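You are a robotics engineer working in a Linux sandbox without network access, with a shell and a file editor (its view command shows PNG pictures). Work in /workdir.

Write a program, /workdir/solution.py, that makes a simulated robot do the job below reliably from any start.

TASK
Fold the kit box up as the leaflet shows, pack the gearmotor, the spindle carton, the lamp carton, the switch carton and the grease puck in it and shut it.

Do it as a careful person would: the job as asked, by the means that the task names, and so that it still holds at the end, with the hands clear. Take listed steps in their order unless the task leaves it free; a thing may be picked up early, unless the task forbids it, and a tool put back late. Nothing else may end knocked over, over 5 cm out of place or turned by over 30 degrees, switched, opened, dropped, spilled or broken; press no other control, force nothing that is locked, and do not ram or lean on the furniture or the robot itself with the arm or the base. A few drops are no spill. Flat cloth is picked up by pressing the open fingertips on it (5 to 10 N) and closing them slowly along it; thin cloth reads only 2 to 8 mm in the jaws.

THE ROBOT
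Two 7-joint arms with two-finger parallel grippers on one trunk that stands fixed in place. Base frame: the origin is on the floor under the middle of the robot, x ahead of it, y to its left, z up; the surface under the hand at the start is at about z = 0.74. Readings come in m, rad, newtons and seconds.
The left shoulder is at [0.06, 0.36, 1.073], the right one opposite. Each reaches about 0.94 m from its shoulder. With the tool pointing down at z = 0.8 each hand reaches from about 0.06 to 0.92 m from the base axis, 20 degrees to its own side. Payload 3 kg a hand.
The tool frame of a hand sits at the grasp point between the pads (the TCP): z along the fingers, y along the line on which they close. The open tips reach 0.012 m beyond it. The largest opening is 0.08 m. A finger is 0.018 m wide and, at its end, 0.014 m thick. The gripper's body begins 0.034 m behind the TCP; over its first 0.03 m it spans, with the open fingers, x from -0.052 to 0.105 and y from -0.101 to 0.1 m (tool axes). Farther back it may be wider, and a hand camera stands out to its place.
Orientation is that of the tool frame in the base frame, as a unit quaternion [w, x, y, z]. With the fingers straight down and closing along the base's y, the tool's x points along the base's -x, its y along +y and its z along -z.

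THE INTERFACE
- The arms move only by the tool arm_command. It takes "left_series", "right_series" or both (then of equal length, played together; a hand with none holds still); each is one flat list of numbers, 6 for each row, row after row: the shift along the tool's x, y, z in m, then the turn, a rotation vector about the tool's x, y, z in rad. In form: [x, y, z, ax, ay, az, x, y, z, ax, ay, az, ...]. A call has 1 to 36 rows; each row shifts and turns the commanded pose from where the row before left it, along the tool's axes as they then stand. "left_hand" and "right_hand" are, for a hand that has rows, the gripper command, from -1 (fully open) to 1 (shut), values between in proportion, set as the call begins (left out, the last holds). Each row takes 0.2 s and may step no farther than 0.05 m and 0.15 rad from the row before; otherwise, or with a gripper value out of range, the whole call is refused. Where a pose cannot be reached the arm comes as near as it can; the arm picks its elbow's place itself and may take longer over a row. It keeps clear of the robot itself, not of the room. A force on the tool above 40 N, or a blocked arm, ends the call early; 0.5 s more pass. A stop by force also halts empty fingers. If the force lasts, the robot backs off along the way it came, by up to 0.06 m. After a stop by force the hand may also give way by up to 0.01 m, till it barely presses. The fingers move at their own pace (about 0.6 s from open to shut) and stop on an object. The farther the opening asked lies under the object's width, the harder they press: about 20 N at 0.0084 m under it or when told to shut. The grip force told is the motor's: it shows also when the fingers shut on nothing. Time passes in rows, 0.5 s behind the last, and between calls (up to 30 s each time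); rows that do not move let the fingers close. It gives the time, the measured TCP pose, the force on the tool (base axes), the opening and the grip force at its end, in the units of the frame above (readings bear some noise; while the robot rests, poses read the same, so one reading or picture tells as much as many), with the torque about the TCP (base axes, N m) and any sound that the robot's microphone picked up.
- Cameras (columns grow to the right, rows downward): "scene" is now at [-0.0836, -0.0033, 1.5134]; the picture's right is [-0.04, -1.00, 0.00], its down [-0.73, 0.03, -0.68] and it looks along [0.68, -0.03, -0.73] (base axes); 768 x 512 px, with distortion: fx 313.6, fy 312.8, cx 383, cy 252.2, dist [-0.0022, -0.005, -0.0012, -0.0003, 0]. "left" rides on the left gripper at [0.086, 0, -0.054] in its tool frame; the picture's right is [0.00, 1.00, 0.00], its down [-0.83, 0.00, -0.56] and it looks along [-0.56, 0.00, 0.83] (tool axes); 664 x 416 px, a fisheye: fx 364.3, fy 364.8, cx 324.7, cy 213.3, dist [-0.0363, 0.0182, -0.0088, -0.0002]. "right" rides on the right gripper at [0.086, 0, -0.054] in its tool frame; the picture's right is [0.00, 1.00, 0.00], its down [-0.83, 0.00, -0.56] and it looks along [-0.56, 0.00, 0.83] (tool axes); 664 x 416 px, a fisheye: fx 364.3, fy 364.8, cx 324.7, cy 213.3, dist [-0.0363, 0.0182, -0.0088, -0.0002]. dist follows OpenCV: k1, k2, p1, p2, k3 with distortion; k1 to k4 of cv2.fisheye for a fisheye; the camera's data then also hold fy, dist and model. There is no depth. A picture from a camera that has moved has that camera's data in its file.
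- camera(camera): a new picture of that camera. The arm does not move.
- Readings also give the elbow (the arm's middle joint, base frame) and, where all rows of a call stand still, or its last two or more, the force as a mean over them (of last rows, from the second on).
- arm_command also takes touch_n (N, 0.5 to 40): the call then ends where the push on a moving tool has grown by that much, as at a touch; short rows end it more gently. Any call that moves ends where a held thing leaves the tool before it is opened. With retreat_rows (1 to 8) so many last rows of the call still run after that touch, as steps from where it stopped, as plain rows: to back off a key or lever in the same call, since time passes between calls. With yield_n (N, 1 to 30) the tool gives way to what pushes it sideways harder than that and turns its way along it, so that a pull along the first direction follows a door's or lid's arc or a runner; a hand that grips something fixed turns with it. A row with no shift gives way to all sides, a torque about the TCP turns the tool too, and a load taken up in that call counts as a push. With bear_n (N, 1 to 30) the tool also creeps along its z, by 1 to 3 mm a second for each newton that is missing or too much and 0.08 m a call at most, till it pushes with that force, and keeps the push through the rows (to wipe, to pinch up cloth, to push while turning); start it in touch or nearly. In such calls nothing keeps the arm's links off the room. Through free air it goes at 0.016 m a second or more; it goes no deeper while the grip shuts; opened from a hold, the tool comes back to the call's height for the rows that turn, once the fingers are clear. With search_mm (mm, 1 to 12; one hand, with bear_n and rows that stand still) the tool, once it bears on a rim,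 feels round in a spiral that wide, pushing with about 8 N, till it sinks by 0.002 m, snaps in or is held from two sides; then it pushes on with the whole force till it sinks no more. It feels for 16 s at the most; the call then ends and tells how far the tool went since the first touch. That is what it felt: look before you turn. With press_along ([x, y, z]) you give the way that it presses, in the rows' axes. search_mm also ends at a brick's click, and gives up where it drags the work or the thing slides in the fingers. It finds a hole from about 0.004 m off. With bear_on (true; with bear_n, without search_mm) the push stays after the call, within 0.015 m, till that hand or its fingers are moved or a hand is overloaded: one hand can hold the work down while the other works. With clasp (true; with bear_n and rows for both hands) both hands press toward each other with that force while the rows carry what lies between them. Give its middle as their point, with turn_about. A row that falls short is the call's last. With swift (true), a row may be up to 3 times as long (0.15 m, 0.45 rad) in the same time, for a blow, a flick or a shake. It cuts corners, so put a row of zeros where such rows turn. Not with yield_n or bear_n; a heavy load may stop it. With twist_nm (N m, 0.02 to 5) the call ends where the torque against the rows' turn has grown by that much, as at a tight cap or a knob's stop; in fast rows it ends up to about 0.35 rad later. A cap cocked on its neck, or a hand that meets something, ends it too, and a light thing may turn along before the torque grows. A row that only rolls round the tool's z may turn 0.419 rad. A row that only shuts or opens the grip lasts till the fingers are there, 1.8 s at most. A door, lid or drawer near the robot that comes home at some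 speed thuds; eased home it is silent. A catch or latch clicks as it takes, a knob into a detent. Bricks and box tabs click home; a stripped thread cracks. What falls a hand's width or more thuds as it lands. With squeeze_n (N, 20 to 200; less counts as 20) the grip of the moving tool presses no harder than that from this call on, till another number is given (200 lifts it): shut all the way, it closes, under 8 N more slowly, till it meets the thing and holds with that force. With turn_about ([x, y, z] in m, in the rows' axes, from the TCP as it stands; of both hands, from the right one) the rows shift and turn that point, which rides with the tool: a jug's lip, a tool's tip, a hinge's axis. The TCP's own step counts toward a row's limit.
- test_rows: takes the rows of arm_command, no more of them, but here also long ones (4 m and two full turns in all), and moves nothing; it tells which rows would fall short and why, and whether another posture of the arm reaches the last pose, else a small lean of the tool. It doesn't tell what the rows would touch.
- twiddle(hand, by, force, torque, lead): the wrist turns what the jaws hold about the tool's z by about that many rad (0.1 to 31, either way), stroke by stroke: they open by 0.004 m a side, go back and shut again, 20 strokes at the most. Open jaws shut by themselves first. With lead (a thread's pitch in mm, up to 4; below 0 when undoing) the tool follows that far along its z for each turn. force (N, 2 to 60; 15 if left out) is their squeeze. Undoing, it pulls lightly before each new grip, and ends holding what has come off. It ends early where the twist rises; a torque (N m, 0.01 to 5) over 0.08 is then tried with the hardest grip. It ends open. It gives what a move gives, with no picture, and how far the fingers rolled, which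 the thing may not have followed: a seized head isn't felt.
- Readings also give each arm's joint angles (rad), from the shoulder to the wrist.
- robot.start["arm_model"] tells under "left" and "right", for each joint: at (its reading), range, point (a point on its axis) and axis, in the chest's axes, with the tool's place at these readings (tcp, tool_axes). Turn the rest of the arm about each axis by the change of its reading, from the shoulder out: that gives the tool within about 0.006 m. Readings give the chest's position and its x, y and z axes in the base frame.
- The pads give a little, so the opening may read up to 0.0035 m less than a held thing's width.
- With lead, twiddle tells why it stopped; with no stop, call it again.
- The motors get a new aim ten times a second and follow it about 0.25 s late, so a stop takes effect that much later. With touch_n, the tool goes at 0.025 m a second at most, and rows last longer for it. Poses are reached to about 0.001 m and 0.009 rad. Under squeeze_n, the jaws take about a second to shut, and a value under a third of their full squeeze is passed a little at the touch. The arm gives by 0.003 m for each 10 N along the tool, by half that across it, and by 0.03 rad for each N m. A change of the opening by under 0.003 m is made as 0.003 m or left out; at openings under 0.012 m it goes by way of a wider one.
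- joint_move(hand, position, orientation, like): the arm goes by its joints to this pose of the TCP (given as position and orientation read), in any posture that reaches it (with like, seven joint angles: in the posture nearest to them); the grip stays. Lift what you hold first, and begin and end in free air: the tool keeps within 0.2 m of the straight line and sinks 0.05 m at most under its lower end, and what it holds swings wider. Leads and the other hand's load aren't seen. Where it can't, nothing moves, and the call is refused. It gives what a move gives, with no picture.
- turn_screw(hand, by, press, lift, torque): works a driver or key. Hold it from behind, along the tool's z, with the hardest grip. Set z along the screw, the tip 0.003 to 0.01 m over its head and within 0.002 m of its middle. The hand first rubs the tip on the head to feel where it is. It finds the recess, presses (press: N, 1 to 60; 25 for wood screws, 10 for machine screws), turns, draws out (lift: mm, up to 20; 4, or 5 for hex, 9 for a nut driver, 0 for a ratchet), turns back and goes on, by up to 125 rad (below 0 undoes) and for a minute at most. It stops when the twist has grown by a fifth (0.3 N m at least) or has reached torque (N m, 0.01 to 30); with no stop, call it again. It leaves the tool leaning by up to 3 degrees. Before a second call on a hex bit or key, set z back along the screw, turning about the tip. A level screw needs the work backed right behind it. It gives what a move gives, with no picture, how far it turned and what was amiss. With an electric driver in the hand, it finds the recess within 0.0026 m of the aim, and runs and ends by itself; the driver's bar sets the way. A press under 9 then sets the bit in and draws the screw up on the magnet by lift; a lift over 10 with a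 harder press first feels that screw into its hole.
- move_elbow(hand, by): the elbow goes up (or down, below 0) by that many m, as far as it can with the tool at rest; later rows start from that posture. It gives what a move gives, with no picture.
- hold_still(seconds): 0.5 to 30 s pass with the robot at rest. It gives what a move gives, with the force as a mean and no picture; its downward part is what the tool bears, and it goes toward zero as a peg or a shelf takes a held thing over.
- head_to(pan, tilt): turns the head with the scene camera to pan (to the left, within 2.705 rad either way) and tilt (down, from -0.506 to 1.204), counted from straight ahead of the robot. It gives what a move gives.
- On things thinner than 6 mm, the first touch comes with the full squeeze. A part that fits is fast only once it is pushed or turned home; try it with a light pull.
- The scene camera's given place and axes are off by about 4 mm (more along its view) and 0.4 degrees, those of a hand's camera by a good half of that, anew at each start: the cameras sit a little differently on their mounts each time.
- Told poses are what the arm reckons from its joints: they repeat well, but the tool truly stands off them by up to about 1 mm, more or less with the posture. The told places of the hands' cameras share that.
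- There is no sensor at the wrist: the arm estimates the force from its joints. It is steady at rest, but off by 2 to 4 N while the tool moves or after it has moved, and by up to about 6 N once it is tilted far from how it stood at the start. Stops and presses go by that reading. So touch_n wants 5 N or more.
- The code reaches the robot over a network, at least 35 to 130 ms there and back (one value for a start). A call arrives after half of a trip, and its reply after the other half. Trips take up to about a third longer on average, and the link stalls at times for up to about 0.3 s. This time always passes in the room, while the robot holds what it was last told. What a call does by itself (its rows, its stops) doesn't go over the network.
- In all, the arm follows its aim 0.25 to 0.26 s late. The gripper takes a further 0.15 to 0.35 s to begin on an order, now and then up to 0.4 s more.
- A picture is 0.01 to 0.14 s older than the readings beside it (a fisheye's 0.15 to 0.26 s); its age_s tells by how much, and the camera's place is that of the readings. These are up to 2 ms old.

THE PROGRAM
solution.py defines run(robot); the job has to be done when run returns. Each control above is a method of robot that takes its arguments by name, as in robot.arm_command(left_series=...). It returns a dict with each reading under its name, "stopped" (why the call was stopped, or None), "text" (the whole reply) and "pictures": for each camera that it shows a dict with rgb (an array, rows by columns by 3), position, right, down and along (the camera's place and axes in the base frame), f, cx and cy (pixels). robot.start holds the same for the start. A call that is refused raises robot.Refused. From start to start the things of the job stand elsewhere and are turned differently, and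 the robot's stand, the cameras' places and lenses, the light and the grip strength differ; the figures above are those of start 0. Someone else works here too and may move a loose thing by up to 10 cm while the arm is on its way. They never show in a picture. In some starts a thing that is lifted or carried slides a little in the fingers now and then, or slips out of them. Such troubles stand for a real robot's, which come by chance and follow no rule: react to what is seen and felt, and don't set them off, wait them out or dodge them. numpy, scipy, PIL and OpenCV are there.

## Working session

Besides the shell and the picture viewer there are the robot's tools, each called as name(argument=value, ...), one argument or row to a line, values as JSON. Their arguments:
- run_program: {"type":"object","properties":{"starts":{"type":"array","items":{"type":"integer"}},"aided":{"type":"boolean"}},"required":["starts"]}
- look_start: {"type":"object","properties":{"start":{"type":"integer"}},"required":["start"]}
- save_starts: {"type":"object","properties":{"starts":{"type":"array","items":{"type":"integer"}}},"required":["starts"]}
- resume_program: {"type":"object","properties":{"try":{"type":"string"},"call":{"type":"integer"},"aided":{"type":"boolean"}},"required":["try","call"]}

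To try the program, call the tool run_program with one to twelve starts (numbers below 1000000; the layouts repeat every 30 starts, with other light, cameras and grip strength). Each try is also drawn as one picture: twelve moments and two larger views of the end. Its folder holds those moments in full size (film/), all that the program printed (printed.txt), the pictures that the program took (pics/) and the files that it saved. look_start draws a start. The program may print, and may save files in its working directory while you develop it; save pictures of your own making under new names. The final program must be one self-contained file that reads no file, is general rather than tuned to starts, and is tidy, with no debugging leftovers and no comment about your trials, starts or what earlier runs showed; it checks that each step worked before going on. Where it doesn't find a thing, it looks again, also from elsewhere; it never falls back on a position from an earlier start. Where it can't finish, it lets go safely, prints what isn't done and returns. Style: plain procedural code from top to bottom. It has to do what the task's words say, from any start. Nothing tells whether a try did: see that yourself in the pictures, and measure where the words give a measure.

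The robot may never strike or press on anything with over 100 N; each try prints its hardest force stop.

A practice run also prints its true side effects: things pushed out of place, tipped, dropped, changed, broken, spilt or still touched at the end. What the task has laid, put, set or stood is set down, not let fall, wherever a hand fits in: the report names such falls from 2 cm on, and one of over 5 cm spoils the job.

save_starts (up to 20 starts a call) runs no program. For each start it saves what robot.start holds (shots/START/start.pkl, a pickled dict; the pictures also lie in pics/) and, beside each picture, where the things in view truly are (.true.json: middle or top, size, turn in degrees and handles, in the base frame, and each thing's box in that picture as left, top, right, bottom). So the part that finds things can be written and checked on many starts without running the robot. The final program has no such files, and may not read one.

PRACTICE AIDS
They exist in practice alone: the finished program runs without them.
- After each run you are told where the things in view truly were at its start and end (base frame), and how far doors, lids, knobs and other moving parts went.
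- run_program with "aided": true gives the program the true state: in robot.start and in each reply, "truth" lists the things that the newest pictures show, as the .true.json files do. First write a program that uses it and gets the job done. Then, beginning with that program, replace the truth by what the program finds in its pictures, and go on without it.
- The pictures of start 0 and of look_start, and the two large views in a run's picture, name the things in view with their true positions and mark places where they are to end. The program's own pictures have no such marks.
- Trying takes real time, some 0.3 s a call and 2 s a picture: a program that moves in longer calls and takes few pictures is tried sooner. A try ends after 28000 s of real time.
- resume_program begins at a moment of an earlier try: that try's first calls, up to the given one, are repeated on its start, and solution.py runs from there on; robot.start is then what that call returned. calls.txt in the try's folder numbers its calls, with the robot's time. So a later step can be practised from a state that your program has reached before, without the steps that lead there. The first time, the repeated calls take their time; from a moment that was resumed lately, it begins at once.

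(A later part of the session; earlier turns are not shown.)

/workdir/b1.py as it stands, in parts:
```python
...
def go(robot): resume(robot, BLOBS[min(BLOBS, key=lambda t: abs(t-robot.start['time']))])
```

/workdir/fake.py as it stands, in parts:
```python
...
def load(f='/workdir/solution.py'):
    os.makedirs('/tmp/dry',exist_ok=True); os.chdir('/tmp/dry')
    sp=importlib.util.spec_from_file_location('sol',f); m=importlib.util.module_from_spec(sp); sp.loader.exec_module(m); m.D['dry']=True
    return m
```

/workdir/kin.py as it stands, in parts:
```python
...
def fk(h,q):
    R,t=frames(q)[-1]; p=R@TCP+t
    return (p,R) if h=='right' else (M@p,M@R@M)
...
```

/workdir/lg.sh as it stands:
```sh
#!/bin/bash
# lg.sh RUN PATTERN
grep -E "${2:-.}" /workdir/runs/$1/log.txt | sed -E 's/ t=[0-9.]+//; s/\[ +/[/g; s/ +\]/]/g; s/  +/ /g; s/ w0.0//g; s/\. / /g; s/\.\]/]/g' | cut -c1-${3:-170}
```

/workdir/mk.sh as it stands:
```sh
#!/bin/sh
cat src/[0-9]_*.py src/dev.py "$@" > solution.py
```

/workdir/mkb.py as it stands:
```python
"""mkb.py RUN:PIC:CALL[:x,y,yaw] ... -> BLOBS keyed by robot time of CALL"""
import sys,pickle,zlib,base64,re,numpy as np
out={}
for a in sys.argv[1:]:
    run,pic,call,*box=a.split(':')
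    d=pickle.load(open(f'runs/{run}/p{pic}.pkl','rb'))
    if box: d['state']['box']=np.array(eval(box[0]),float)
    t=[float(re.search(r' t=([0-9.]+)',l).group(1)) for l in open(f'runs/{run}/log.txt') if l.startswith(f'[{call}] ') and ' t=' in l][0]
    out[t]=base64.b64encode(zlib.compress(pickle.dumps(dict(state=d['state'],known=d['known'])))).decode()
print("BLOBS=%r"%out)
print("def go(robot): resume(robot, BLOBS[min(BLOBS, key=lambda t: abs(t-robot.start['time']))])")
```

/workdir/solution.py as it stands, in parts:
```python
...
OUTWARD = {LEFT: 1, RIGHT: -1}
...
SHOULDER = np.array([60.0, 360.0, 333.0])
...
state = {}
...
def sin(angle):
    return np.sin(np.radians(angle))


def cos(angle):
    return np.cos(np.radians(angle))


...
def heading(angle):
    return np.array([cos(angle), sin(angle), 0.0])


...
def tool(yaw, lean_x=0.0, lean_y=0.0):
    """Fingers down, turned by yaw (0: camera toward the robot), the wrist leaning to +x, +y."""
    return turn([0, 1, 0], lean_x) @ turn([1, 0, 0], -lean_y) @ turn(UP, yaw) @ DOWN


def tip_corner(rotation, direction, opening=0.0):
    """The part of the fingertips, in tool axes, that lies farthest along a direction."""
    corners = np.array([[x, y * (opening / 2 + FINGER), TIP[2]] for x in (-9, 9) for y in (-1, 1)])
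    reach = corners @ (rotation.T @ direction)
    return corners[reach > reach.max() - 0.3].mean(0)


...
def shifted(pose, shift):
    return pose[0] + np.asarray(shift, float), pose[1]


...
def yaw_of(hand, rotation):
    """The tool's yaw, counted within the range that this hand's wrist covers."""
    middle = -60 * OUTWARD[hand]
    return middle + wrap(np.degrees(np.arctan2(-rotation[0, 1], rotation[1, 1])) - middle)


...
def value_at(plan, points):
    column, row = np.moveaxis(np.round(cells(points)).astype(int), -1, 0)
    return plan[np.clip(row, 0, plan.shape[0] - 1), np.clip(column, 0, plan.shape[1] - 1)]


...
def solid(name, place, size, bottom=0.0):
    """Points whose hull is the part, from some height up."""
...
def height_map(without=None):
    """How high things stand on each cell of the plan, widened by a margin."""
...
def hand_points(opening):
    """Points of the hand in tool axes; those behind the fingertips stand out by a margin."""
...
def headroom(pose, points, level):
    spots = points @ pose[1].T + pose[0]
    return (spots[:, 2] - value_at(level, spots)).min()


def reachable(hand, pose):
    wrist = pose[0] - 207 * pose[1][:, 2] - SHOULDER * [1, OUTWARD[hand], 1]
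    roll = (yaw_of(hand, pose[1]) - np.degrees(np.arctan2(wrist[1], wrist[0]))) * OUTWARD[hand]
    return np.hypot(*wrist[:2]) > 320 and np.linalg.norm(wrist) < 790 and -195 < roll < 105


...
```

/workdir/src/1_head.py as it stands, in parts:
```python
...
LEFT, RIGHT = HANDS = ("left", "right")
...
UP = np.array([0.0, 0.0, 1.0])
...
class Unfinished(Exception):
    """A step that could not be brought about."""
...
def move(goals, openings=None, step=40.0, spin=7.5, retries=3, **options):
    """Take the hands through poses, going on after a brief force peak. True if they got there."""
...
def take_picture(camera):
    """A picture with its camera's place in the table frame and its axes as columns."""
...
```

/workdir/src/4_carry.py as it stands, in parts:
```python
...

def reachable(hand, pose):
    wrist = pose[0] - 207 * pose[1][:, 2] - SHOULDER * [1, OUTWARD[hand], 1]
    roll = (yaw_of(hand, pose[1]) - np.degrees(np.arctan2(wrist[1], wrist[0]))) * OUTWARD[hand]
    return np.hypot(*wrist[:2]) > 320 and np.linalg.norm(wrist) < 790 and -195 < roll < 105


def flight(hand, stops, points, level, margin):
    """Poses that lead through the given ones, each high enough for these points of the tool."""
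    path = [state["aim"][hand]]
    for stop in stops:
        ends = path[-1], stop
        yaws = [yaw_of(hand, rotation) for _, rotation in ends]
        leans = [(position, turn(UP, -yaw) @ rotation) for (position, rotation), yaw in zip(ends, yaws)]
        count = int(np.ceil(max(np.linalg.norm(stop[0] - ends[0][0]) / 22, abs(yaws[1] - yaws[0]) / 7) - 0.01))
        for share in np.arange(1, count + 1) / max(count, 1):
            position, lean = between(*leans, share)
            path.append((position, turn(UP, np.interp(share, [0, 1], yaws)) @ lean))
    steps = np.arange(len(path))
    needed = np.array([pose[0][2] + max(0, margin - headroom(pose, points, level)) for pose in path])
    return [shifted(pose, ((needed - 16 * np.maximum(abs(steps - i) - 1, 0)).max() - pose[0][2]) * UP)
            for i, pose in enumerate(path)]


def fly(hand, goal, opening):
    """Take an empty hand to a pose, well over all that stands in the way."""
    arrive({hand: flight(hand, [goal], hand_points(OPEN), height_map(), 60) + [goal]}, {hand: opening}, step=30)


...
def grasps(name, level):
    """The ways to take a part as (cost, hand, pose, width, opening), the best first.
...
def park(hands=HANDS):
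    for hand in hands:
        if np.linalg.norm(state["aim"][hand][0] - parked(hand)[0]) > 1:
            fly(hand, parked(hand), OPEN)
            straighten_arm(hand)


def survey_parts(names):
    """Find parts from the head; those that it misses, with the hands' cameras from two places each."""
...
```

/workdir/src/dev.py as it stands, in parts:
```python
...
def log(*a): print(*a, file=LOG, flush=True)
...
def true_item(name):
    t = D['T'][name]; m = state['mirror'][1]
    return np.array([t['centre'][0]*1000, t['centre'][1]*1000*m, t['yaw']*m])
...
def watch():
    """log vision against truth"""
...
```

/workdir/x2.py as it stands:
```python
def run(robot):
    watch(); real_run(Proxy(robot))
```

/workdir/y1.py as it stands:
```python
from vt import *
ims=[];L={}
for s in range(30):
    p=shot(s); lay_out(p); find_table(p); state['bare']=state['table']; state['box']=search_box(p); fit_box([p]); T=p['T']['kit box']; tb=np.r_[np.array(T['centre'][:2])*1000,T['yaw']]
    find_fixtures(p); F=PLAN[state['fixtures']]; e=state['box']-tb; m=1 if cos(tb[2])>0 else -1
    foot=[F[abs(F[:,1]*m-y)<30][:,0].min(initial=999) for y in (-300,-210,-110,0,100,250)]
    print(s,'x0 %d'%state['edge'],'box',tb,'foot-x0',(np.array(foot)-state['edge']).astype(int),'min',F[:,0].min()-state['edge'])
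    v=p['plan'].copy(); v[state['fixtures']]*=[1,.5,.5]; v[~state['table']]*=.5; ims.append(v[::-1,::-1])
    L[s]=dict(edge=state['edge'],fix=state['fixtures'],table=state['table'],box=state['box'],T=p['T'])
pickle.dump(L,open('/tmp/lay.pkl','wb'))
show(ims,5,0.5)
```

View /workdir/runs/081_start2148/film.png

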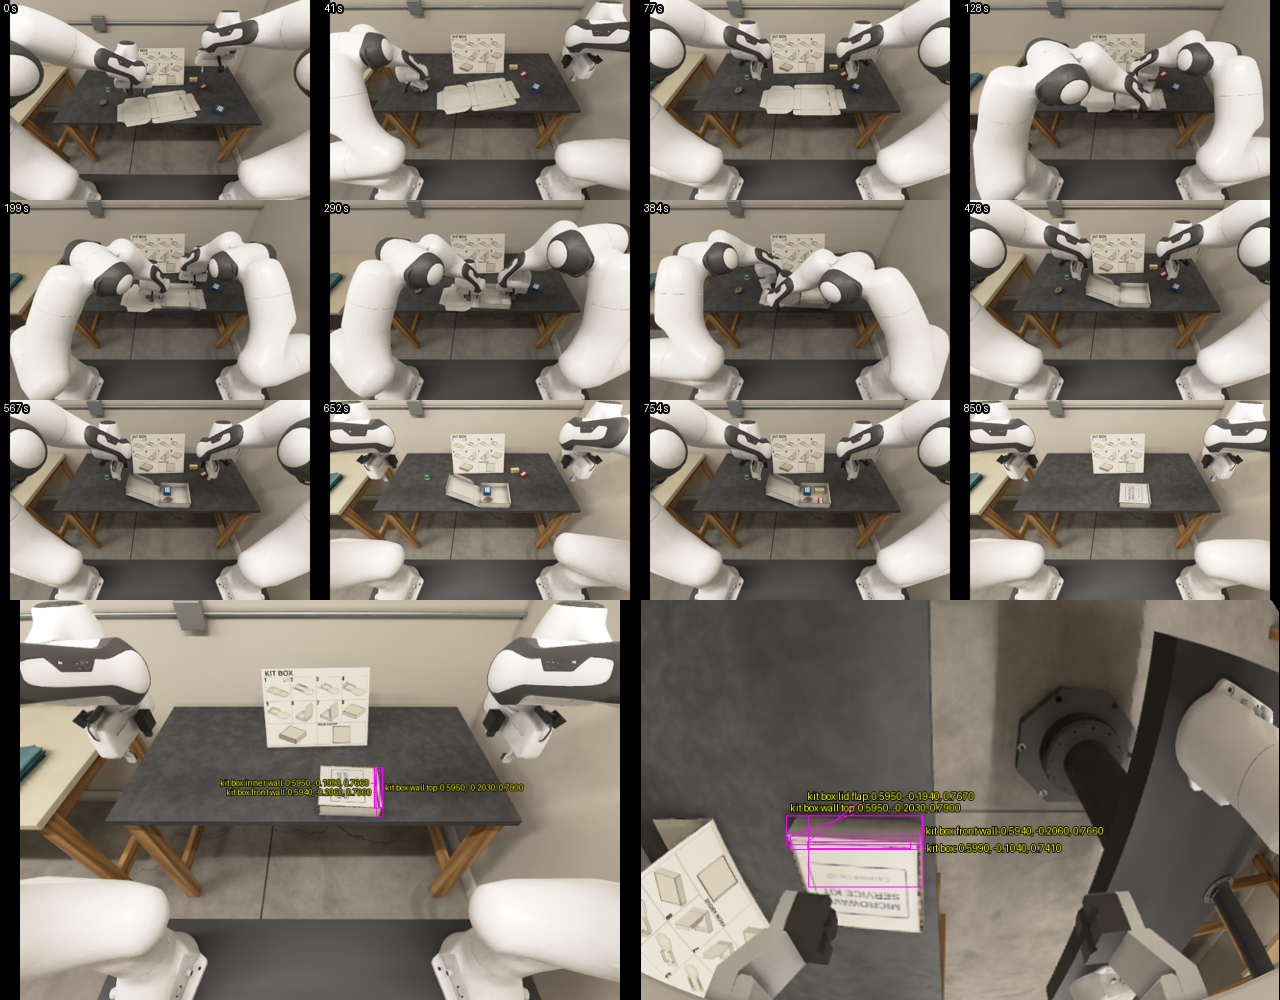

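```bash
cd /workdir && ./lg.sh 081_start2148 '^\[(26[4-9]|27[0-9]|28[0-1])\]' 200; ls runs/081_start2148/p2[67]*.png; cat x3.py; cat d5.py
```

```text
[264] carry:832 r:[38.6 52.4 53.1] F[1 -3 0] w53.4 g6 
[265] set_down:954 r:[38.5 52.5 53.5] F[0 -2 -1] w53.4 g6 
[266] set_down:955 r:[38.9 53 27.1] F[0 0 2] w53.5 g5 
[267] set_down:960 r:[38.7 52.9 26.7] F[0 0 0] w62.4 
[268] set_down:966 r:[38.1 52.1 101.4] F[0 0 -1] w62.4 
[270] inspect:1415 l:[-25 334.4 234.7] F[-1 0 1] w80.0 r:[-4.7 -175 235.5] F[0 -1 0] w62.4 
[271] inspect:1415 l:[-24.9 334.4 234.7] F[-1 0 1] w80.0 r:[-4.5 -174.6 235.5] F[0 -1 0] w80.0 
[275] park:861 l:[-168.6 517.8 350.3] F[-1 -1 -1] w80.0 
[276] pull_nearer:895 r:[356.1 -173.5 71.7] F[-3 -1 2] 
[277] pull_nearer:896 r:[355.7 -174.1 50.7] F[-2 -3 6] 
[278] pull_nearer:899 r:[356 -173.5 75.8] F[0 -2 -1] 
[279] park:861 l:[-168.7 519.6 350] F[-1 0 0] w80.0 
[280] park:861 r:[-135.5 -320.7 350.1] F[0 -1 1] w79.6 
runs/081_start2148/p26.png
runs/081_start2148/p262.png
runs/081_start2148/p269.png
runs/081_start2148/p272.png
runs/081_start2148/p273.png
runs/081_start2148/p274.png
def run(robot):
    watch(); go(robot); state['dropped']={'grease puck'}
    try:
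        if is_packed('grease puck'): uncover('grease puck')
        pack_box(); shut_box(); print('done')
    except Unfinished as e: print('UNF', e)
    withdraw()
"""whole job on the dry robot: python3 d5.py STARTS VERBOSE"""
import sys; from fake import *
import cv2; from PIL import Image
m=load(os.environ.get('SOL','/workdir/solution.py')); L=pickle.load(open('/tmp/lay.pkl','rb')); st=m.state
REST={'far side':84,'near side':84,'far back ear':89,'near back ear':89,'far front ear':89,'near front ear':89,'front wall':90,'wall top':90,'inner wall':90,'far wing':98,'near wing':98,'flap':63,'back wall':27,'lid':2}
HID={'gearmotor':0}
def job(s,v):
    R=Fake(s,v); R.tag=lambda:m.D['tag']; d=L[s]; T=d['T']; mir=1 if m.cos(T['kit box']['yaw'])>0 else -1; W={}; ev=[]
    for n in m.PARTS:
        t=T[n]; W[n]=np.array([t['centre'][0]*1e3,t['centre'][1]*1e3*mir,t['yaw']*mir])
    W0=dict(W); rep=R.reply
    def reply(text=''):
        r=rep(text+(' click click' if 'lock' in m.D['tag'] else ''))
        for h in H: r[h+'_gripper_force']=10
        if 'name' in m.D and R.w[m.arm(m.D['hand'])]<m.D['w']: r[m.arm(m.D['hand'])+'_width']=(m.D['w']-1.5)/1000
        return r
    R.reply=reply
    def find_box():
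        m.rest_at({h:m.parked(h) for h in H},300)
        st['mirror']=np.array([1.,mir,1]); st['aim']={h:m.measured(h) for h in H}
        fl=(lambda a:a) if mir>0 else (lambda a:a[:,::-1])
        b=T['kit box']; st.update(edge=d['edge'],table=fl(d['table']),fixtures=fl(d['fix']).copy(),box=np.array([b['centre'][0]*1e3,b['centre'][1]*1e3*mir,b['yaw'] if mir>0 else m.wrap(180-b['yaw'])])); m.D['b0']=st['box']; m.survey_parts(m.PARTS)
    def find_part(n,p): st['items'][n]=W[n],m.PARTS[n][0]; return st['angles'].get('lid',0)<50
    def measure_box(p,e):
        for h in e: st['angles']=m.bent(h,e[h])
        return 1
    m.is_in_place=lambda *a:True
    def grasps(n,level):
        g=G(n,level)
        if g: m.D.update(name=n,hand=g[0][1],w=g[0][3])
        return g
    def set_down(n,goal):
        g=st['grip']; Rr=goal[1]@g['pose'][1].T; old=W[n]; W[n]=np.r_[goal[0][:2],old[2]+np.degrees(np.arctan2(Rr[1,0],Rr[0,0]))]
        lean=np.degrees(np.arccos(min(1,-goal[1][2,2])))
        ev.append(f"{n[:3]}{g['hand'][0].upper()}{'' if lean<1 else '/%.0f'%lean}"+('' if abs(goal[0][2]-g['pose'][0][2])>1 else '>%.0f'%np.linalg.norm(W[n][:2]-old[:2]))); 
        if abs(goal[0][2]-g['pose'][0][2])<1: m.D.setdefault('moves',[]).append((n,old,W[n]))
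        k=len(R.Q); r=SD(n,goal); P=np.array([fk(m.arm(g['hand']),q[H.index(m.arm(g['hand']))])[0]*1e3*st['mirror']-[0,0,740] for q in R.Q[k:-5]]); o=np.array([not m.in_box([p*[1,1,0]],92) for p in P]); ev[-1]+='^%.0f:%d/%d'%(P[:,2].max(),(o&(P[:,2]>68)).sum(),len(P)); TOT.append(((o&(P[:,2]>68)).sum(),(~o&(P[:,2]>68)).sum(),len(P))); return r
    def pull(n):
        k=len(R.Q); SP=m.survey_parts; m.survey_parts=lambda a:0; mv=m.move
        def move(g,*a,**o):
            r=mv(g,*a,**o)
            if o.get('step')==8: w=list(g.values())[0]; W[n]=W[n]+(w[1][0]-w[0][0]); ev.append('PULL%s lean%.0f'%(np.round(w[1][0]-w[0][0]),np.degrees(np.arccos(-w[0][1][2,2]))))
            return r and 'touch_n' not in o
        m.move=move
        try: PN(n)
        finally: m.move=mv; m.survey_parts=SP
        SP([n])
    m.pull_nearer=pull
    m.D['moves']=[]; m.D.pop('name',0)
    m.find_things=find_box; m.find_part=find_part; m.measure_box=measure_box; m.calibrate=lambda:0; m.lay_out=lambda p:p; m.grasps=grasps; m.set_down=set_down
    m.real_run(m.Proxy(R))
    o=R.out; c=np.min([a[2] for a in o],0); e=max(a[3] for a in o)*1e3; Q=np.array(R.Q)
    box=st['box']; st['box']=m.D['b0']; st['angles']={}; main,front=m.choose_stations(); sweep=m.work_room(m.drag_way(main)+[front],[]); gap=m.distance_to(st['fixtures'])[sweep].min()
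    print(s,'x0 %d st %d,%d gap %d'%(st['edge'],main[0],front[1],gap),'aa%d ha%d hh%d tab%d lim%d'%tuple(c[:5]),'ERR%d'%e if e>1 else '','n',R.n,'t',int(R.t),' '.join(ev),flush=True)
    im=np.zeros(sweep.shape+(3,),np.uint8); im[st['table']]=60; im[m.work_room([],[main])]+=30; im[sweep]+=30; im[st['fixtures']]=(200,60,60)
    for n in W0: im[m.drawn([m.hull(m.solid(n,W0[n],m.PARTS[n][0]))])]=(80,160,255)
    for n,a,b in m.D['moves']: im[m.drawn([m.hull(m.solid(n,b,m.PARTS[n][0]))])]=(255,220,60); cv2.line(im,*[tuple(int(k) for k in m.cells(p)) for p in (a,b)],(255,255,255))
    return im[::-1,::-1][70:,30:-30][::2,::2]
TOT=[]; PN=m.pull_nearer; G=m.grasps; SD=m.set_down
ims=[job(s,int(sys.argv[2])) for s in eval(sys.argv[1])]
print('TOT',np.sum(TOT,0),len(TOT))
while len(ims)%5: ims.append(ims[0]*0)
Image.fromarray(np.vstack([np.hstack(ims[i:i+5]) for i in range(0,len(ims),5)])).save('/workdir/v/'+(sys.argv[3] if len(sys.argv)>3 else 'a')+'.png')
```

```bash
cd /workdir && cat > z1.py <<'EOF'
import pickle, numpy as np, importlib.util, cv2
from PIL import Image
from itertools import product
spec=importlib.util.spec_from_file_location('m','final_080.py'); m=importlib.util.module_from_spec(spec); spec.loader.exec_module(m)
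d=pickle.load(open('runs/081_start2148/p274.pkl','rb')); m.state.update(d['state']); m.state['reply']=d['reply']
st=m.state
np.set_printoptions(precision=1,suppress=True,linewidth=200)
print({k:v[0] for k,v in st['items'].items()}, st['box'])
print({k:(v['centre'],v['yaw']) for k,v in d['known'].items() if 'leaf' in k})
name='lamp carton'
(x,y,pyaw),size=st['items'][name]; hand=m.RIGHT
bearing=np.degrees(np.arctan2(m.SHOULDER[1]*m.OUTWARD[hand]-y,m.SHOULDER[0]-x)); print(bearing)
level,without,body=m.height_map(),m.height_map(name),m.solid(name,*st['items'][name])
for lean in (26,34,42,50):
  for swerve in (0,15,-15,30,-30,60,-60,90,-90):
    ok=[];why=set()
    for yaw in range(0,360,15):
        rotation,way=m.tool(yaw,lean*m.cos(bearing),lean*m.sin(bearing)),m.heading(bearing+swerve)
        behind=((body-[x,y,0])@-way).max()+12
        start=[x,y,size[2]-10]-behind*way-rotation@m.tip_corner(rotation,-m.UP),rotation
        if not m.reachable(hand,m.shifted(start,30*m.UP)): why.add('reach'); continue
        fars=range(0,101,25)
        if not all(m.reachable(hand,m.shifted(start,f*way)) for f in fars): why.add('reach2'); continue
        if not all(m.value_at(without,body+f*way).max()<1 for f in fars): why.add('path'); continue
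        h=min(m.headroom(m.shifted(start,f*way),m.hand_points(0)[18:],without) for f in fars)
        h2=m.headroom(start,m.hand_points(0)[18:],level)
        if h<=0: why.add('head'); continue
        ok.append((yaw,round(h),round(h2)))
    print(lean,swerve,ok,why)
im=(level.clip(0,80)*3).astype(np.uint8)[::-1,::-1]
Image.fromarray(im).resize((im.shape[1]*2,im.shape[0]*2)).save('v/a.png')
EOF
python3 z1.py
```

```text
{'gearmotor': array([561.7, -59.2,  90.5]), 'spindle carton': array([638.8, -51.1,  87. ]), 'lamp carton': array([ 935.8, -291.6,   87.8]), 'switch carton': array([ 837.4, -358.4,  -46.2]), 'grease puck': array([802.5, 424.1,   6. ])} [ 598.5 -105.7   -2.3]
{'leaflet': ([0.963, 0.013, 0.873], -88.0)}
-175.5355778263654
26 0 [] {'reach'}
26 15 [] {'reach'}
26 -15 [] {'reach'}
26 30 [] {'reach'}
26 -30 [] {'reach'}
26 60 [] {'reach'}
26 -60 [] {'reach'}
26 90 [] {'reach'}
26 -90 [] {'reach'}
34 0 [] {'reach'}
34 15 [] {'reach'}
34 -15 [] {'reach'}
34 30 [] {'reach'}
34 -30 [] {'reach'}
34 60 [] {'reach'}
34 -60 [] {'reach'}
34 90 [] {'head', 'reach'}
34 -90 [] {'reach', 'path'}
42 0 [] {'reach', 'path'}
42 15 [] {'reach2', 'reach'}
42 -15 [] {'head', 'reach'}
42 30 [] {'reach2', 'reach'}
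42 -30 [] {'reach2', 'head', 'reach'}
42 60 [] {'head', 'reach'}
42 -60 [] {'reach', 'path'}
42 90 [] {'head', 'reach'}
42 -90 [] {'reach', 'path'}
50 0 [] {'reach', 'path'}
50 15 [] {'reach', 'path'}
50 -15 [] {'head', 'reach'}
50 30 [] {'reach', 'path'}
50 -30 [] {'head', 'reach'}
50 60 [] {'head', 'reach'}
50 -60 [] {'reach', 'path'}
50 90 [] {'head', 'reach'}
50 -90 [] {'reach', 'path'}
```

View /workdir/v/a.png

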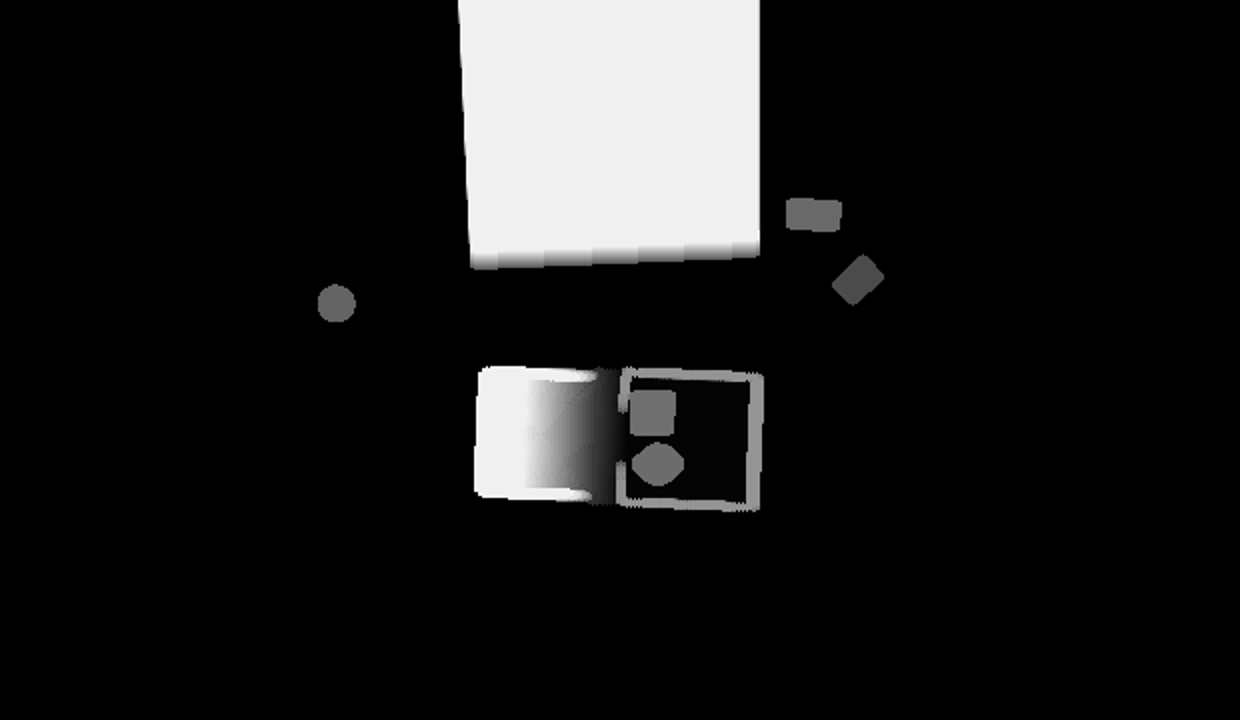

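```bash
cd /workdir && python3 mkb.py 081_start2148:274:275 > b1.py && cat > x4.py <<'EOF'
def pull_try(name, stroke, step, press):
    (x, y, _), size = state["items"][name]
    hand = LEFT if y > 0 else RIGHT
    bearing = np.degrees(np.arctan2(SHOULDER[1] * OUTWARD[hand] - y, SHOULDER[0] - x))
    level, without, body = height_map(), height_map(name), solid(name, *state["items"][name])
    for swerve, lean, yaw in product((0, 15, -15, 30, -30, 60, -60, 90, -90), (10, 18, 26, 34, 42), range(0, 360, 15)):
        rotation, way = tool(yaw, lean * cos(bearing), lean * sin(bearing)), heading(bearing + swerve)
        start = [x, y, size[2]] - (size[1] / 2 - 6) * way - rotation @ tip_corner(rotation, -UP), rotation
        if reachable(hand, shifted(start, 30 * UP)) and all(
                reachable(hand, shifted(start, far * way)) and value_at(without, body + far * way).max() < 1
                and headroom(shifted(start, far * way), hand_points(0)[18:], level) > 0 for far in np.linspace(0, stroke, 3)):
            break
    else:
        raise Unfinished(f"the {name} is out of reach")
    t0 = true_item(name)
    park([other for other in HANDS if other != hand])
    fly(hand, shifted(start, 20 * UP), 0)
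    move({hand: shifted(start, 4 * UP)}, step=8)
    if not move({hand: shifted(start, -14 * UP)}, step=3, touch_n=6):
        pressed = shifted(state["aim"][hand], -press * UP)
        move({hand: pressed})
        take_picture(hand)
        move({hand: shifted(pressed, stroke * way)}, step=step)
        take_picture(hand)
    move({hand: shifted(state["aim"][hand], 30 * UP)}, step=15)
    survey_parts([name])
    log('PULL', stroke, step, press, 'swerve', swerve, 'lean', lean, 'yaw', yaw, 'z0', start[0][2].round(1), 'moved', (true_item(name) - t0).round(1), 'grasps', len(grasps(name, height_map(name))))

def run(robot):
    watch(); go(robot)
    for a in ((40, 8, 3), (40, 20, 3), (40, 20, 1), (40, 20, 6)):
        pull_try('lamp carton', *a)
EOF
./mk.sh b1.py x4.py && echo built
```

```text
built
```

resume_program(
  try="081_start2148",
  call=275,
  aided=true,
)

```text
start 2148: the program ran to its end; ended at 654 s after 41 calls; force stops 2, the hardest at 41 N; side effects: none; picture: runs/082_start2148/film.png
truly, at the start (base frame, m): kit box middle [0.641, -0.073, 0.741], turned 12.0 degrees; gearmotor middle [0.655, 0.422, 0.756], turned -25.0 degrees; kit box inside top [0.641, -0.072, 0.743], turned 12.0 degrees; spindle carton middle [0.581, -0.417, 0.757], turned -36.0 degrees; lamp carton middle [0.936, -0.29, 0.756], turned -91.0 degrees; switch carton middle [0.839, -0.357, 0.751], turned 134.0 degrees; grease puck middle [0.8, 0.424, 0.755], turned 74.0 degrees; kit box left lid wing middle [0.482, 0.148, 0.741], turned to 0.0 degrees (shut 90.0, open 0.0); kit box lid middle [0.591, 0.168, 0.741], turned to 0.0 degrees (shut 90.0, open 0.0); kit box left back ear middle [0.498, 0.025, 0.741], turned to 0.0 degrees (shut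 90.0, open 0.0); kit box back wall middle [0.616, 0.05, 0.741], turned to -0.0 degrees (shut 90.0, open 0.0); kit box lid flap middle [0.568, 0.281, 0.741], turned to 0.0 degrees (shut 90.0, open 0.0); kit box right lid wing middle [0.699, 0.194, 0.741], turned to 0.0 degrees (shut 90.0, open 0.0); kit box right back ear middle [0.734, 0.074, 0.741], turned to 0.0 degrees (shut 90.0, open 0.0); kit box left side middle [0.523, -0.098, 0.741], turned to 0.0 degrees (shut 90.0, open 0.0); kit box left front ear middle [0.549, -0.223, 0.741], turned to -0.0 degrees (shut 90.0, open 0.0)
truly, at the end (base frame, m): kit box middle [0.601, -0.104, 0.741], turned -2.0 degrees; gearmotor middle [0.563, -0.059, 0.759], turned -89.0 degrees; kit box inside top [0.601, -0.102, 0.743], turned -2.0 degrees; spindle carton middle [0.64, -0.054, 0.76], turned -2.0 degrees; lamp carton middle [0.936, -0.29, 0.756], turned -91.0 degrees; switch carton middle [0.839, -0.357, 0.751], turned 134.0 degrees; grease puck middle [0.8, 0.424, 0.755], turned 74.0 degrees; kit box lid flap middle [0.611, 0.207, 0.878], turned to 64.7 degrees (shut 90.0, open 0.0); kit box wall top middle [0.598, -0.202, 0.79], turned to 89.8 degrees (shut 90.0, open 0.0); kit box left front ear middle [0.53, -0.2, 0.766], turned to 89.6 degrees (shut 90.0, open 0.0); kit box left lid wing middle [0.518, 0.121, 0.829], turned to 95.4 degrees (shut 90.0, open 0.0); kit box front wall middle [0.598, -0.206, 0.766], turned to 89.4 degrees (shut 90.0, open 0.0); kit box inner wall middle [0.598, -0.198, 0.766], turned to 89.4 degrees (shut 90.0, open 0.0); kit box lid middle [0.608, 0.125, 0.811], turned to 1.4 degrees (shut 90.0, open 0.0); kit box right front ear middle [0.665, -0.204, 0.766], turned to 89.6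 degrees (shut 90.0, open 0.0)
truly, parts that move: kit box left lid wing turns from 90 (shut) to 0 (open) degrees: 0 at the start, -0.3 to 169.9 on the way, 95.4 at the end; kit box lid turns from 90 (shut) to 0 (open) degrees: 0 at the start, -0.1 to 10.2 on the way, 1.4 at the end; kit box left back ear turns from 90 (shut) to 0 (open) degrees: 0 at the start, -25.2 to 172 on the way, 88.2 at the end; kit box back wall turns from 90 (shut) to 0 (open) degrees: -0 at the start, -0.2 to 88.6 on the way, 27.8 at the end; kit box lid flap turns from 90 (shut) to 0 (open) degrees: 0 at the start, 0 to 124.1 on the way, 64.7 at the end; kit box right lid wing turns from 90 (shut) to 0 (open) degrees: 0 at the start, 0 to 172 on the way, 97 at the end; kit box right back ear turns from 90 (shut) to 0 (open) degrees: 0 at the start, -35.6 to 167.5 on the way, 85.2 at the end; kit box left side turns from 90 (shut) to 0 (open) degrees: 0 at the start, -0.9 to 145.4 on the way, 89.2 at the end
```

```bash
cd /workdir && ./lg.sh 082_start2148 'pull|PULL|STOP' 170
```

```text
[2] pull_try:1717 r:[360.2 -169.6 71.4] F[-2 -2 0] 
[3] pull_try:1718 r:[359.5 -170.3 69.2] F[-2 -1 0] right hand out of reach, approached as far as the arm can: row 1 (row 1: the arm is stretched; short by 0.006 m and 0.0
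[4] pull_try:1719 r:[358.2 -171 60.9] F[-2 -1 0] right hand out of reach, approached as far as the arm can: row 4 (row 4: the arm is stretched; short by 0.004 m and 0.0 r
[5] pull_try:1721 r:[357.5 -171.1 57.4] F[-2 0 2] 
[7] pull_try:1723 r:[318.3 -175.7 58.3] F[-1 1 0] 
[9] pull_try:1725 r:[317.8 -175.9 86.6] F[-3 -1 -1] 
PULL 40 8 3 swerve 0 lean 34 yaw 60 z0 51.0 moved [0 0 0] grasps 0
[12] pull_try:1717 r:[360.6 -171 71.1] F[-1 0 1] 
[13] pull_try:1718 r:[360.9 -171 71.4] F[-2 0 1] right hand out of reach, approached as far as the arm can: row 1 (row 1: the arm is stretched; short by 0.006 m and 0.0 r
[14] pull_try:1719 r:[358.6 -171 63.3] F[-2 0 2] right hand out of reach, approached as far as the arm can: row 4 (row 4: the arm is stretched; short by 0.004 m and 0.0 r
[15] pull_try:1721 r:[358.5 -170.9 60.4] F[-3 0 1] 
[17] pull_try:1723 r:[318.9 -175.3 60.1] F[-1 1 0] 
[19] pull_try:1725 r:[318.6 -175.4 90] F[-3 -2 1] 
PULL 40 20 3 swerve 0 lean 34 yaw 60 z0 51.0 moved [0 0 0] grasps 0
[22] pull_try:1717 r:[359.3 -166.9 70.4] F[-3 -2 0] 
[23] pull_try:1718 r:[359.2 -167.9 67.6] F[-3 0 0] right hand out of reach, approached as far as the arm can: row 1 (row 1: the arm is stretched; short by 0.005 m and 0.0
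[24] pull_try:1719 r:[357.1 -167.9 59.5] F[-3 -1 1] right hand out of reach, approached as far as the arm can: row 4 (row 4: the arm is stretched; short by 0.004 m and 0.
[25] pull_try:1721 r:[356.9 -168 58.5] F[-2 -1 0] 
[27] pull_try:1723 r:[316.9 -172.8 57.8] F[0 -2 1] 
[29] pull_try:1725 r:[317 -172.5 88.3] F[-2 -1 0] 
PULL 40 20 1 swerve 0 lean 34 yaw 60 z0 51.0 moved [0 0 0] grasps 0
[32] pull_try:1717 r:[360.3 -168.5 72.1] F[-1 0 1] 
[33] pull_try:1718 r:[360.2 -168.4 72] F[-1 0 1] right hand out of reach, approached as far as the arm can: row 1 (row 1: the arm is stretched; short by 0.006 m and 0.0 r
[34] pull_try:1719 r:[358.3 -168.2 64.2] F[-2 -1 2] right hand out of reach, approached as far as the arm can: row 4 (row 4: the arm is stretched; short by 0.004 m and 0.
[35] pull_try:1721 r:[356.2 -168.6 57.9] F[-3 -1 1] 
[37] pull_try:1723 r:[318.1 -173.4 58.2] F[-1 -1 2] 
[39] pull_try:1725 r:[318.4 -173.4 87.2] F[-3 -1 2] 
PULL 40 20 6 swerve 0 lean 34 yaw 60 z0 51.0 moved [0 0 0] grasps 0
```

```bash
cd /workdir && cat > z2.py <<'EOF'
import json, glob, numpy as np, re
from kin import *
rows=[]
for run in ('082_start2148','081_start2148'):
    L={int(re.match(r'\[(\d+)\]',l).group(1)):l for l in open(f'runs/{run}/log.txt') if re.match(r'\[\d+\]',l) and ' t=' in l}
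    for l in open(f'runs/{run}/joints.txt'):
        n,tag,ql,qr,*_=json.loads(l)
        if 'pull' not in tag: continue
        p,R=fk('right',np.array(qr))[:2]
        w=p*1e3-207*R[:,2]-np.array([60,-360,1073]); al=w@R[:,2]; ac=np.sqrt(w@w-al*al)
        print(run[:3],n,tag,'lean %.0f'%np.degrees(np.arccos(-R[2,2])),'P7 %.0f'%np.linalg.norm(w),'W %.1f'%np.hypot(ac-88,al),'q4 %.2f'%qr[3],'REACH' if 'out of reach' in L[n] else '', 'STOP' if 'STOP' in L[n] else '')
EOF
python3 z2.py | sed -n '1,8p;25,60p'; echo; grep -l "out of reach" runs/07[0-9]*/log.txt runs/06[8-9]*/log.txt 2>/dev/null | while read f; do echo $f $(grep "out of reach" $f | awk '{print $2}' | sort | uniq -c | tr '\n' ' '); done
```

```text
082 2 pull_try:1717 lean 34 P7 784 W 719.2 q4 0.50  
082 3 pull_try:1718 lean 34 P7 784 W 719.3 q4 0.46 REACH 
082 4 pull_try:1719 lean 34 P7 783 W 719.1 q4 0.52 REACH 
082 5 pull_try:1721 lean 34 P7 783 W 719.2 q4 0.50  
082 7 pull_try:1723 lean 34 P7 744 W 680.6 q4 1.13  
082 9 pull_try:1725 lean 34 P7 740 W 674.5 q4 1.18  
082 12 pull_try:1717 lean 34 P7 784 W 719.3 q4 0.43  
082 13 pull_try:1718 lean 34 P7 783 W 719.3 q4 0.43 REACH 
081 276 pull_nearer:895 lean 34 P7 780 W 715.1 q4 0.67  
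081 277 pull_nearer:896 lean 34 P7 782 W 719.0 q4 0.53  
081 278 pull_nearer:899 lean 34 P7 779 W 714.2 q4 0.70  
081 282 pull_nearer:895 lean 34 P7 780 W 715.3 q4 0.68  
081 283 pull_nearer:896 lean 34 P7 782 W 719.2 q4 0.51  STOP
081 284 pull_nearer:898 lean 34 P7 699 W 638.0 q4 1.43  
081 285 pull_nearer:899 lean 34 P7 695 W 631.3 q4 1.47  
081 288 pull_nearer:895 lean 26 P7 788 W 714.4 q4 0.70  
081 289 pull_nearer:896 lean 26 P7 791 W 719.0 q4 0.53  STOP
081 290 pull_nearer:898 lean 26 P7 746 W 674.1 q4 1.18  
081 291 pull_nearer:899 lean 26 P7 743 W 669.7 q4 1.22  
081 294 pull_nearer:895 lean 26 P7 772 W 699.0 q4 0.95  
081 295 pull_nearer:896 lean 26 P7 774 W 702.5 q4 0.90  STOP
081 296 pull_nearer:898 lean 26 P7 689 W 618.6 q4 1.54  
081 297 pull_nearer:899 lean 26 P7 685 W 612.1 q4 1.58  
081 300 pull_nearer:895 lean 18 P7 783 W 702.5 q4 0.90  
081 301 pull_nearer:896 lean 18 P7 785 W 706.1 q4 0.85  STOP
081 302 pull_nearer:898 lean 18 P7 700 W 621.9 q4 1.52  
081 303 pull_nearer:899 lean 18 P7 696 W 616.0 q4 1.56  

runs/076_start138/log.txt 1 pick_up:908
runs/068_start72/log.txt 1 pick_up:871
```

```bash
cd /workdir && ls /tmp/lay.pkl || python3 y1.py >/dev/null; ./mk.sh x2.py; cp solution.py /tmp/old_dev.py
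python3 - <<'EOF'
p='/workdir/src/4_carry.py'; s=open(p).read()
old=s[s.index("def reachable(hand, pose):"):s.index("def flight(")]
new='''def reachable(hand, pose):
    """Whether the arm neither cramps, stretches nor runs out of roll. Its wrist bends 88 mm beside the tool's axis."""
    wrist = pose[0] - 207 * pose[1][:, 2] - SHOULDER * [1, OUTWARD[hand], 1]
    x, y, z = wrist @ pose[1]
    roll = (yaw_of(hand, pose[1]) - np.degrees(np.arctan2(wrist[1], wrist[0]))) * OUTWARD[hand]
    return np.hypot(*wrist[:2]) > 320 and np.linalg.norm(wrist) < 790 and np.hypot(np.hypot(x, y) - 88, z) < 714 \\
        and -195 < roll < 105


'''
open(p,'w').write(s.replace(old,new))
EOF
./mk.sh x2.py; cp solution.py /tmp/new_dev.py; nproc
cat > z3.py <<'EOF'
import pickle, numpy as np, importlib.util, sys
spec=importlib.util.spec_from_file_location('m','/tmp/new_dev.py'); m=importlib.util.module_from_spec(spec); spec.loader.exec_module(m)
d=pickle.load(open('/workdir/runs/081_start2148/p274.pkl','rb')); m.state.update(d['state']); m.state['reply']=d['reply']
st=m.state; name='lamp carton'
(x,y,pyaw),size=st['items'][name]; hand=m.RIGHT
bearing=np.degrees(np.arctan2(m.SHOULDER[1]*m.OUTWARD[hand]-y,m.SHOULDER[0]-x))
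level,without,body=m.height_map(),m.height_map(name),m.solid(name,*st['items'][name])
for back in (10,5):
 for lean in (34,42,46,50):
  for swerve in (0,-15,30,60,90):
    ok=[];why=set()
    for yaw in range(0,360,15):
        rotation,way=m.tool(yaw,lean*m.cos(bearing),lean*m.sin(bearing)),m.heading(bearing+swerve)
        start=[x,y,size[2]]-back*way-rotation@m.tip_corner(rotation,-m.UP),rotation
        if not m.reachable(hand,m.shifted(start,30*m.UP)): why.add('reach'); continue
        fars=range(0,41,20)
        if not all(m.reachable(hand,m.shifted(start,f*way)) for f in fars): why.add('reach2'); continue
        if not all(m.value_at(without,body+f*way).max()<1 for f in fars): why.add('path'); continue
        h=min(m.headroom(m.shifted(start,f*way),m.hand_points(0)[18:],level) for f in fars)
        if h<=0: why.add('head'); continue
        ok.append((yaw,round(h)))
    print(back,lean,swerve,ok,why)
EOF
cd /tmp && python3 /workdir/z3.py
```

```text
/tmp/lay.pkl
2
10 34 0 [] {'reach', 'reach2'}
10 34 -15 [] {'reach', 'reach2'}
10 34 30 [] {'reach', 'reach2'}
10 34 60 [] {'reach', 'reach2'}
10 34 90 [] {'reach', 'reach2', 'head'}
10 42 0 [(75, 1), (90, 1)] {'reach', 'head'}
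10 42 -15 [(75, 1), (90, 1)] {'reach', 'head'}
10 42 30 [(75, 1)] {'reach', 'head'}
10 42 60 [(75, 1)] {'reach', 'head'}
10 42 90 [(75, 1)] {'reach', 'head'}
10 46 0 [] {'reach', 'head'}
10 46 -15 [] {'reach', 'head'}
10 46 30 [] {'reach', 'head'}
10 46 60 [] {'reach', 'head'}
10 46 90 [] {'reach', 'head'}
10 50 0 [] {'reach', 'head'}
10 50 -15 [] {'reach', 'head'}
10 50 30 [] {'reach', 'head'}
10 50 60 [] {'reach', 'head'}
10 50 90 [] {'reach', 'head'}
5 34 0 [] {'reach', 'reach2'}
5 34 -15 [] {'reach', 'reach2'}
5 34 30 [] {'reach', 'reach2'}
5 34 60 [] {'reach', 'reach2', 'head'}
5 34 90 [] {'reach', 'reach2', 'head'}
5 42 0 [(75, 1), (90, 1)] {'reach', 'head'}
5 42 -15 [(75, 1), (90, 1)] {'reach', 'head'}
5 42 30 [(75, 1)] {'reach', 'head'}
5 42 60 [] {'reach', 'head'}
5 42 90 [] {'reach', 'head'}
5 46 0 [] {'reach', 'head'}
5 46 -15 [] {'reach', 'head'}
5 46 30 [] {'reach', 'head'}
5 46 60 [] {'reach', 'head'}
5 46 90 [] {'reach', 'head'}
5 50 0 [] {'reach', 'head'}
5 50 -15 [] {'reach', 'head'}
5 50 30 [] {'reach', 'head'}
5 50 60 [] {'reach', 'head'}
5 50 90 [] {'reach', 'head'}
```

```bash
cd /workdir && python3 - <<'EOF'
s=open('x4.py').read()
s=s.replace("for swerve, lean, yaw in product((0, 15, -15, 30, -30, 60, -60, 90, -90), (10, 18, 26, 34, 42), range(0, 360, 15)):","for back, swerve, lean, yaw in product((size[1] / 2 - 6, 3), (0, 30, -30, 60, -60, 90, -90), range(10, 47, 4), range(0, 360, 15)):")
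s=s.replace("(size[1] / 2 - 6) * way","back * way").replace("'swerve', swerve,","'back', back, 'swerve', swerve,")
open('x4.py','w').write(s)
EOF
./mk.sh b1.py x4.py && echo built
```

```text
built
```

resume_program(
  try="081_start2148",
  call=275,
  aided=true,
)

```text
start 2148: the program ran to its end; ended at 650 s after 41 calls; force stops 0; side effects: none; picture: runs/083_start2148/film.png
truly, at the start (base frame, m): kit box middle [0.641, -0.073, 0.741], turned 12.0 degrees; gearmotor middle [0.655, 0.422, 0.756], turned -25.0 degrees; kit box inside top [0.641, -0.072, 0.743], turned 12.0 degrees; spindle carton middle [0.581, -0.417, 0.757], turned -36.0 degrees; lamp carton middle [0.936, -0.29, 0.756], turned -91.0 degrees; switch carton middle [0.839, -0.357, 0.751], turned 134.0 degrees; grease puck middle [0.8, 0.424, 0.755], turned 74.0 degrees; kit box left lid wing middle [0.482, 0.148, 0.741], turned to 0.0 degrees (shut 90.0, open 0.0); kit box lid middle [0.591, 0.168, 0.741], turned to 0.0 degrees (shut 90.0, open 0.0); kit box left back ear middle [0.498, 0.025, 0.741], turned to 0.0 degrees (shut 90.0, open 0.0); kit box back wall middle [0.616, 0.05, 0.741], turned to -0.0 degrees (shut 90.0, open 0.0); kit box lid flap middle [0.568, 0.281, 0.741], turned to 0.0 degrees (shut 90.0, open 0.0); kit box right lid wing middle [0.699, 0.194, 0.741], turned to 0.0 degrees (shut 90.0, open 0.0); kit box right back ear middle [0.734, 0.074, 0.741], turned to 0.0 degrees (shut 90.0, open 0.0); kit box left side middle [0.523, -0.098, 0.741], turned to 0.0 degrees (shut 90.0, open 0.0); kit box left front ear middle [0.549, -0.223, 0.741], turned to -0.0 degrees (shut 90.0, open 0.0)
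truly, at the end (base frame, m): kit box middle [0.601, -0.104, 0.741], turned -2.0 degrees; gearmotor middle [0.563, -0.059, 0.759], turned -89.0 degrees; kit box inside top [0.601, -0.102, 0.743], turned -2.0 degrees; spindle carton middle [0.64, -0.054, 0.76], turned -2.0 degrees; lamp carton middle [0.871, -0.279, 0.756], turned -91.0 degrees; switch carton middle [0.839, -0.357, 0.751], turned 134.0 degrees; grease puck middle [0.8, 0.424, 0.755], turned 74.0 degrees; kit box lid flap middle [0.611, 0.207, 0.878], turned to 64.7 degrees (shut 90.0, open 0.0); kit box wall top middle [0.598, -0.202, 0.79], turned to 89.8 degrees (shut 90.0, open 0.0); kit box left lid wing middle [0.518, 0.121, 0.829], turned to 95.4 degrees (shut 90.0, open 0.0); kit box front wall middle [0.598, -0.206, 0.766], turned to 89.4 degrees (shut 90.0, open 0.0); kit box inner wall middle [0.598, -0.198, 0.766], turned to 89.4 degrees (shut 90.0, open 0.0); kit box lid middle [0.608, 0.125, 0.811], turned to 1.4 degrees (shut 90.0, open 0.0)
truly, parts that move: kit box left lid wing turns from 90 (shut) to 0 (open) degrees: 0 at the start, 0 to 95.4 on the way, 95.4 at the end; kit box lid turns from 90 (shut) to 0 (open) degrees: 0 at the start, 0 to 1.4 on the way, 1.4 at the end; kit box left back ear turns from 90 (shut) to 0 (open) degrees: 0 at the start, 0 to 88.2 on the way, 88.2 at the end; kit box back wall turns from 90 (shut) to 0 (open) degrees: -0 at the start, -0 to 27.8 on the way, 27.8 at the end; kit box lid flap turns from 90 (shut) to 0 (open) degrees: 0 at the start, 0 to 64.7 on the way, 64.7 at the end; kit box right lid wing turns from 90 (shut) to 0 (open) degrees: 0 at the start, 0 to 0 on the way, 0 at the end; kit box right back ear turns from 90 (shut) to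 0 (open) degrees: 0 at the start, 0 to 85.2 on the way, 85.2 at the end; kit box left side turns from 90 (shut) to 0 (open) degrees: 0 at the start, 0 to 89.2 on the way, 89.2 at the end
```

```bash
cd /workdir && ./lg.sh 083_start2148 'pull|PULL|STOP' 130
```

```text
[2] pull_try:1720 r:[357.2 -166.6 71] F[-2 -1 -1] 
[3] pull_try:1721 r:[356.8 -166.6 55.3] F[-3 -2 0] 
[4] pull_try:1722 r:[357.6 -166.3 51.3] F[-2 -2 1] STOP stopped in row 5 (right hand): the force on the tool changed by as much as
[5] pull_try:1724 r:[358.1 -166.3 51.3] F[-3 -2 4] 
[7] pull_try:1726 r:[319 -171.9 51.4] F[0 2 6] 
[9] pull_try:1728 r:[317.5 -171.8 77.1] F[-4 0 0] 
PULL 40 8 3 back 10.0 swerve 0 lean 42 yaw 75 z0 51.4 moved [-24 -4 0] grasps 0
[12] pull_try:1720 r:[337.8 -178.2 69.9] F[-3 0 1] 
[13] pull_try:1721 r:[337.7 -177.8 53.8] F[-2 1 2] 
[14] pull_try:1722 r:[337.8 -177.7 50] F[-2 0 2] STOP stopped in row 5 (right hand): the force on the tool changed by as much as w
[15] pull_try:1724 r:[338.3 -177.6 50.2] F[-3 0 6] 
[17] pull_try:1726 r:[298.5 -181.9 51.2] F[-2 0 6] 
[19] pull_try:1728 r:[298.2 -182.6 77.2] F[-2 -1 -1] 
PULL 40 20 3 back 10.0 swerve 0 lean 30 yaw 45 z0 50.2 moved [-11 -2 0] grasps 0
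[22] pull_try:1720 r:[327 -188.6 67.7] F[-2 0 1] 
[23] pull_try:1721 r:[326.9 -188.8 51.4] F[-1 0 0] 
[24] pull_try:1722 r:[327.1 -188.8 48.1] F[-1 0 1] STOP stopped in row 3 (right hand): the force on the tool changed by as much as
[25] pull_try:1724 r:[327.1 -188.7 48.1] F[-1 0 3] 
[27] pull_try:1726 r:[290 -173.7 47.9] F[0 -1 3] 
[29] pull_try:1728 r:[290.7 -172.9 76.7] F[-2 -2 0] 
PULL 40 20 1 back 10.0 swerve -30 lean 22 yaw 30 z0 48.4 moved [-15 9 0] grasps 0
[32] pull_try:1720 r:[311.8 -184.1 67.2] F[-2 -2 0] 
[33] pull_try:1721 r:[311.9 -184.3 51.5] F[-1 0 1] 
[34] pull_try:1722 r:[312.3 -184.2 46.8] F[-2 -2 2] STOP stopped in row 4 (right hand): the force on the tool changed by as much a
[35] pull_try:1724 r:[313.5 -184.4 46.6] F[-4 -2 9] 
[37] pull_try:1726 r:[277.7 -171.3 46.7] F[1 -5 9] 
[39] pull_try:1728 r:[275.1 -169.2 69.9] F[-1 -1 1] 
PULL 40 20 6 back 10.0 swerve -30 lean 18 yaw 15 z0 46.9 moved [-15 8 0] grasps 6
```

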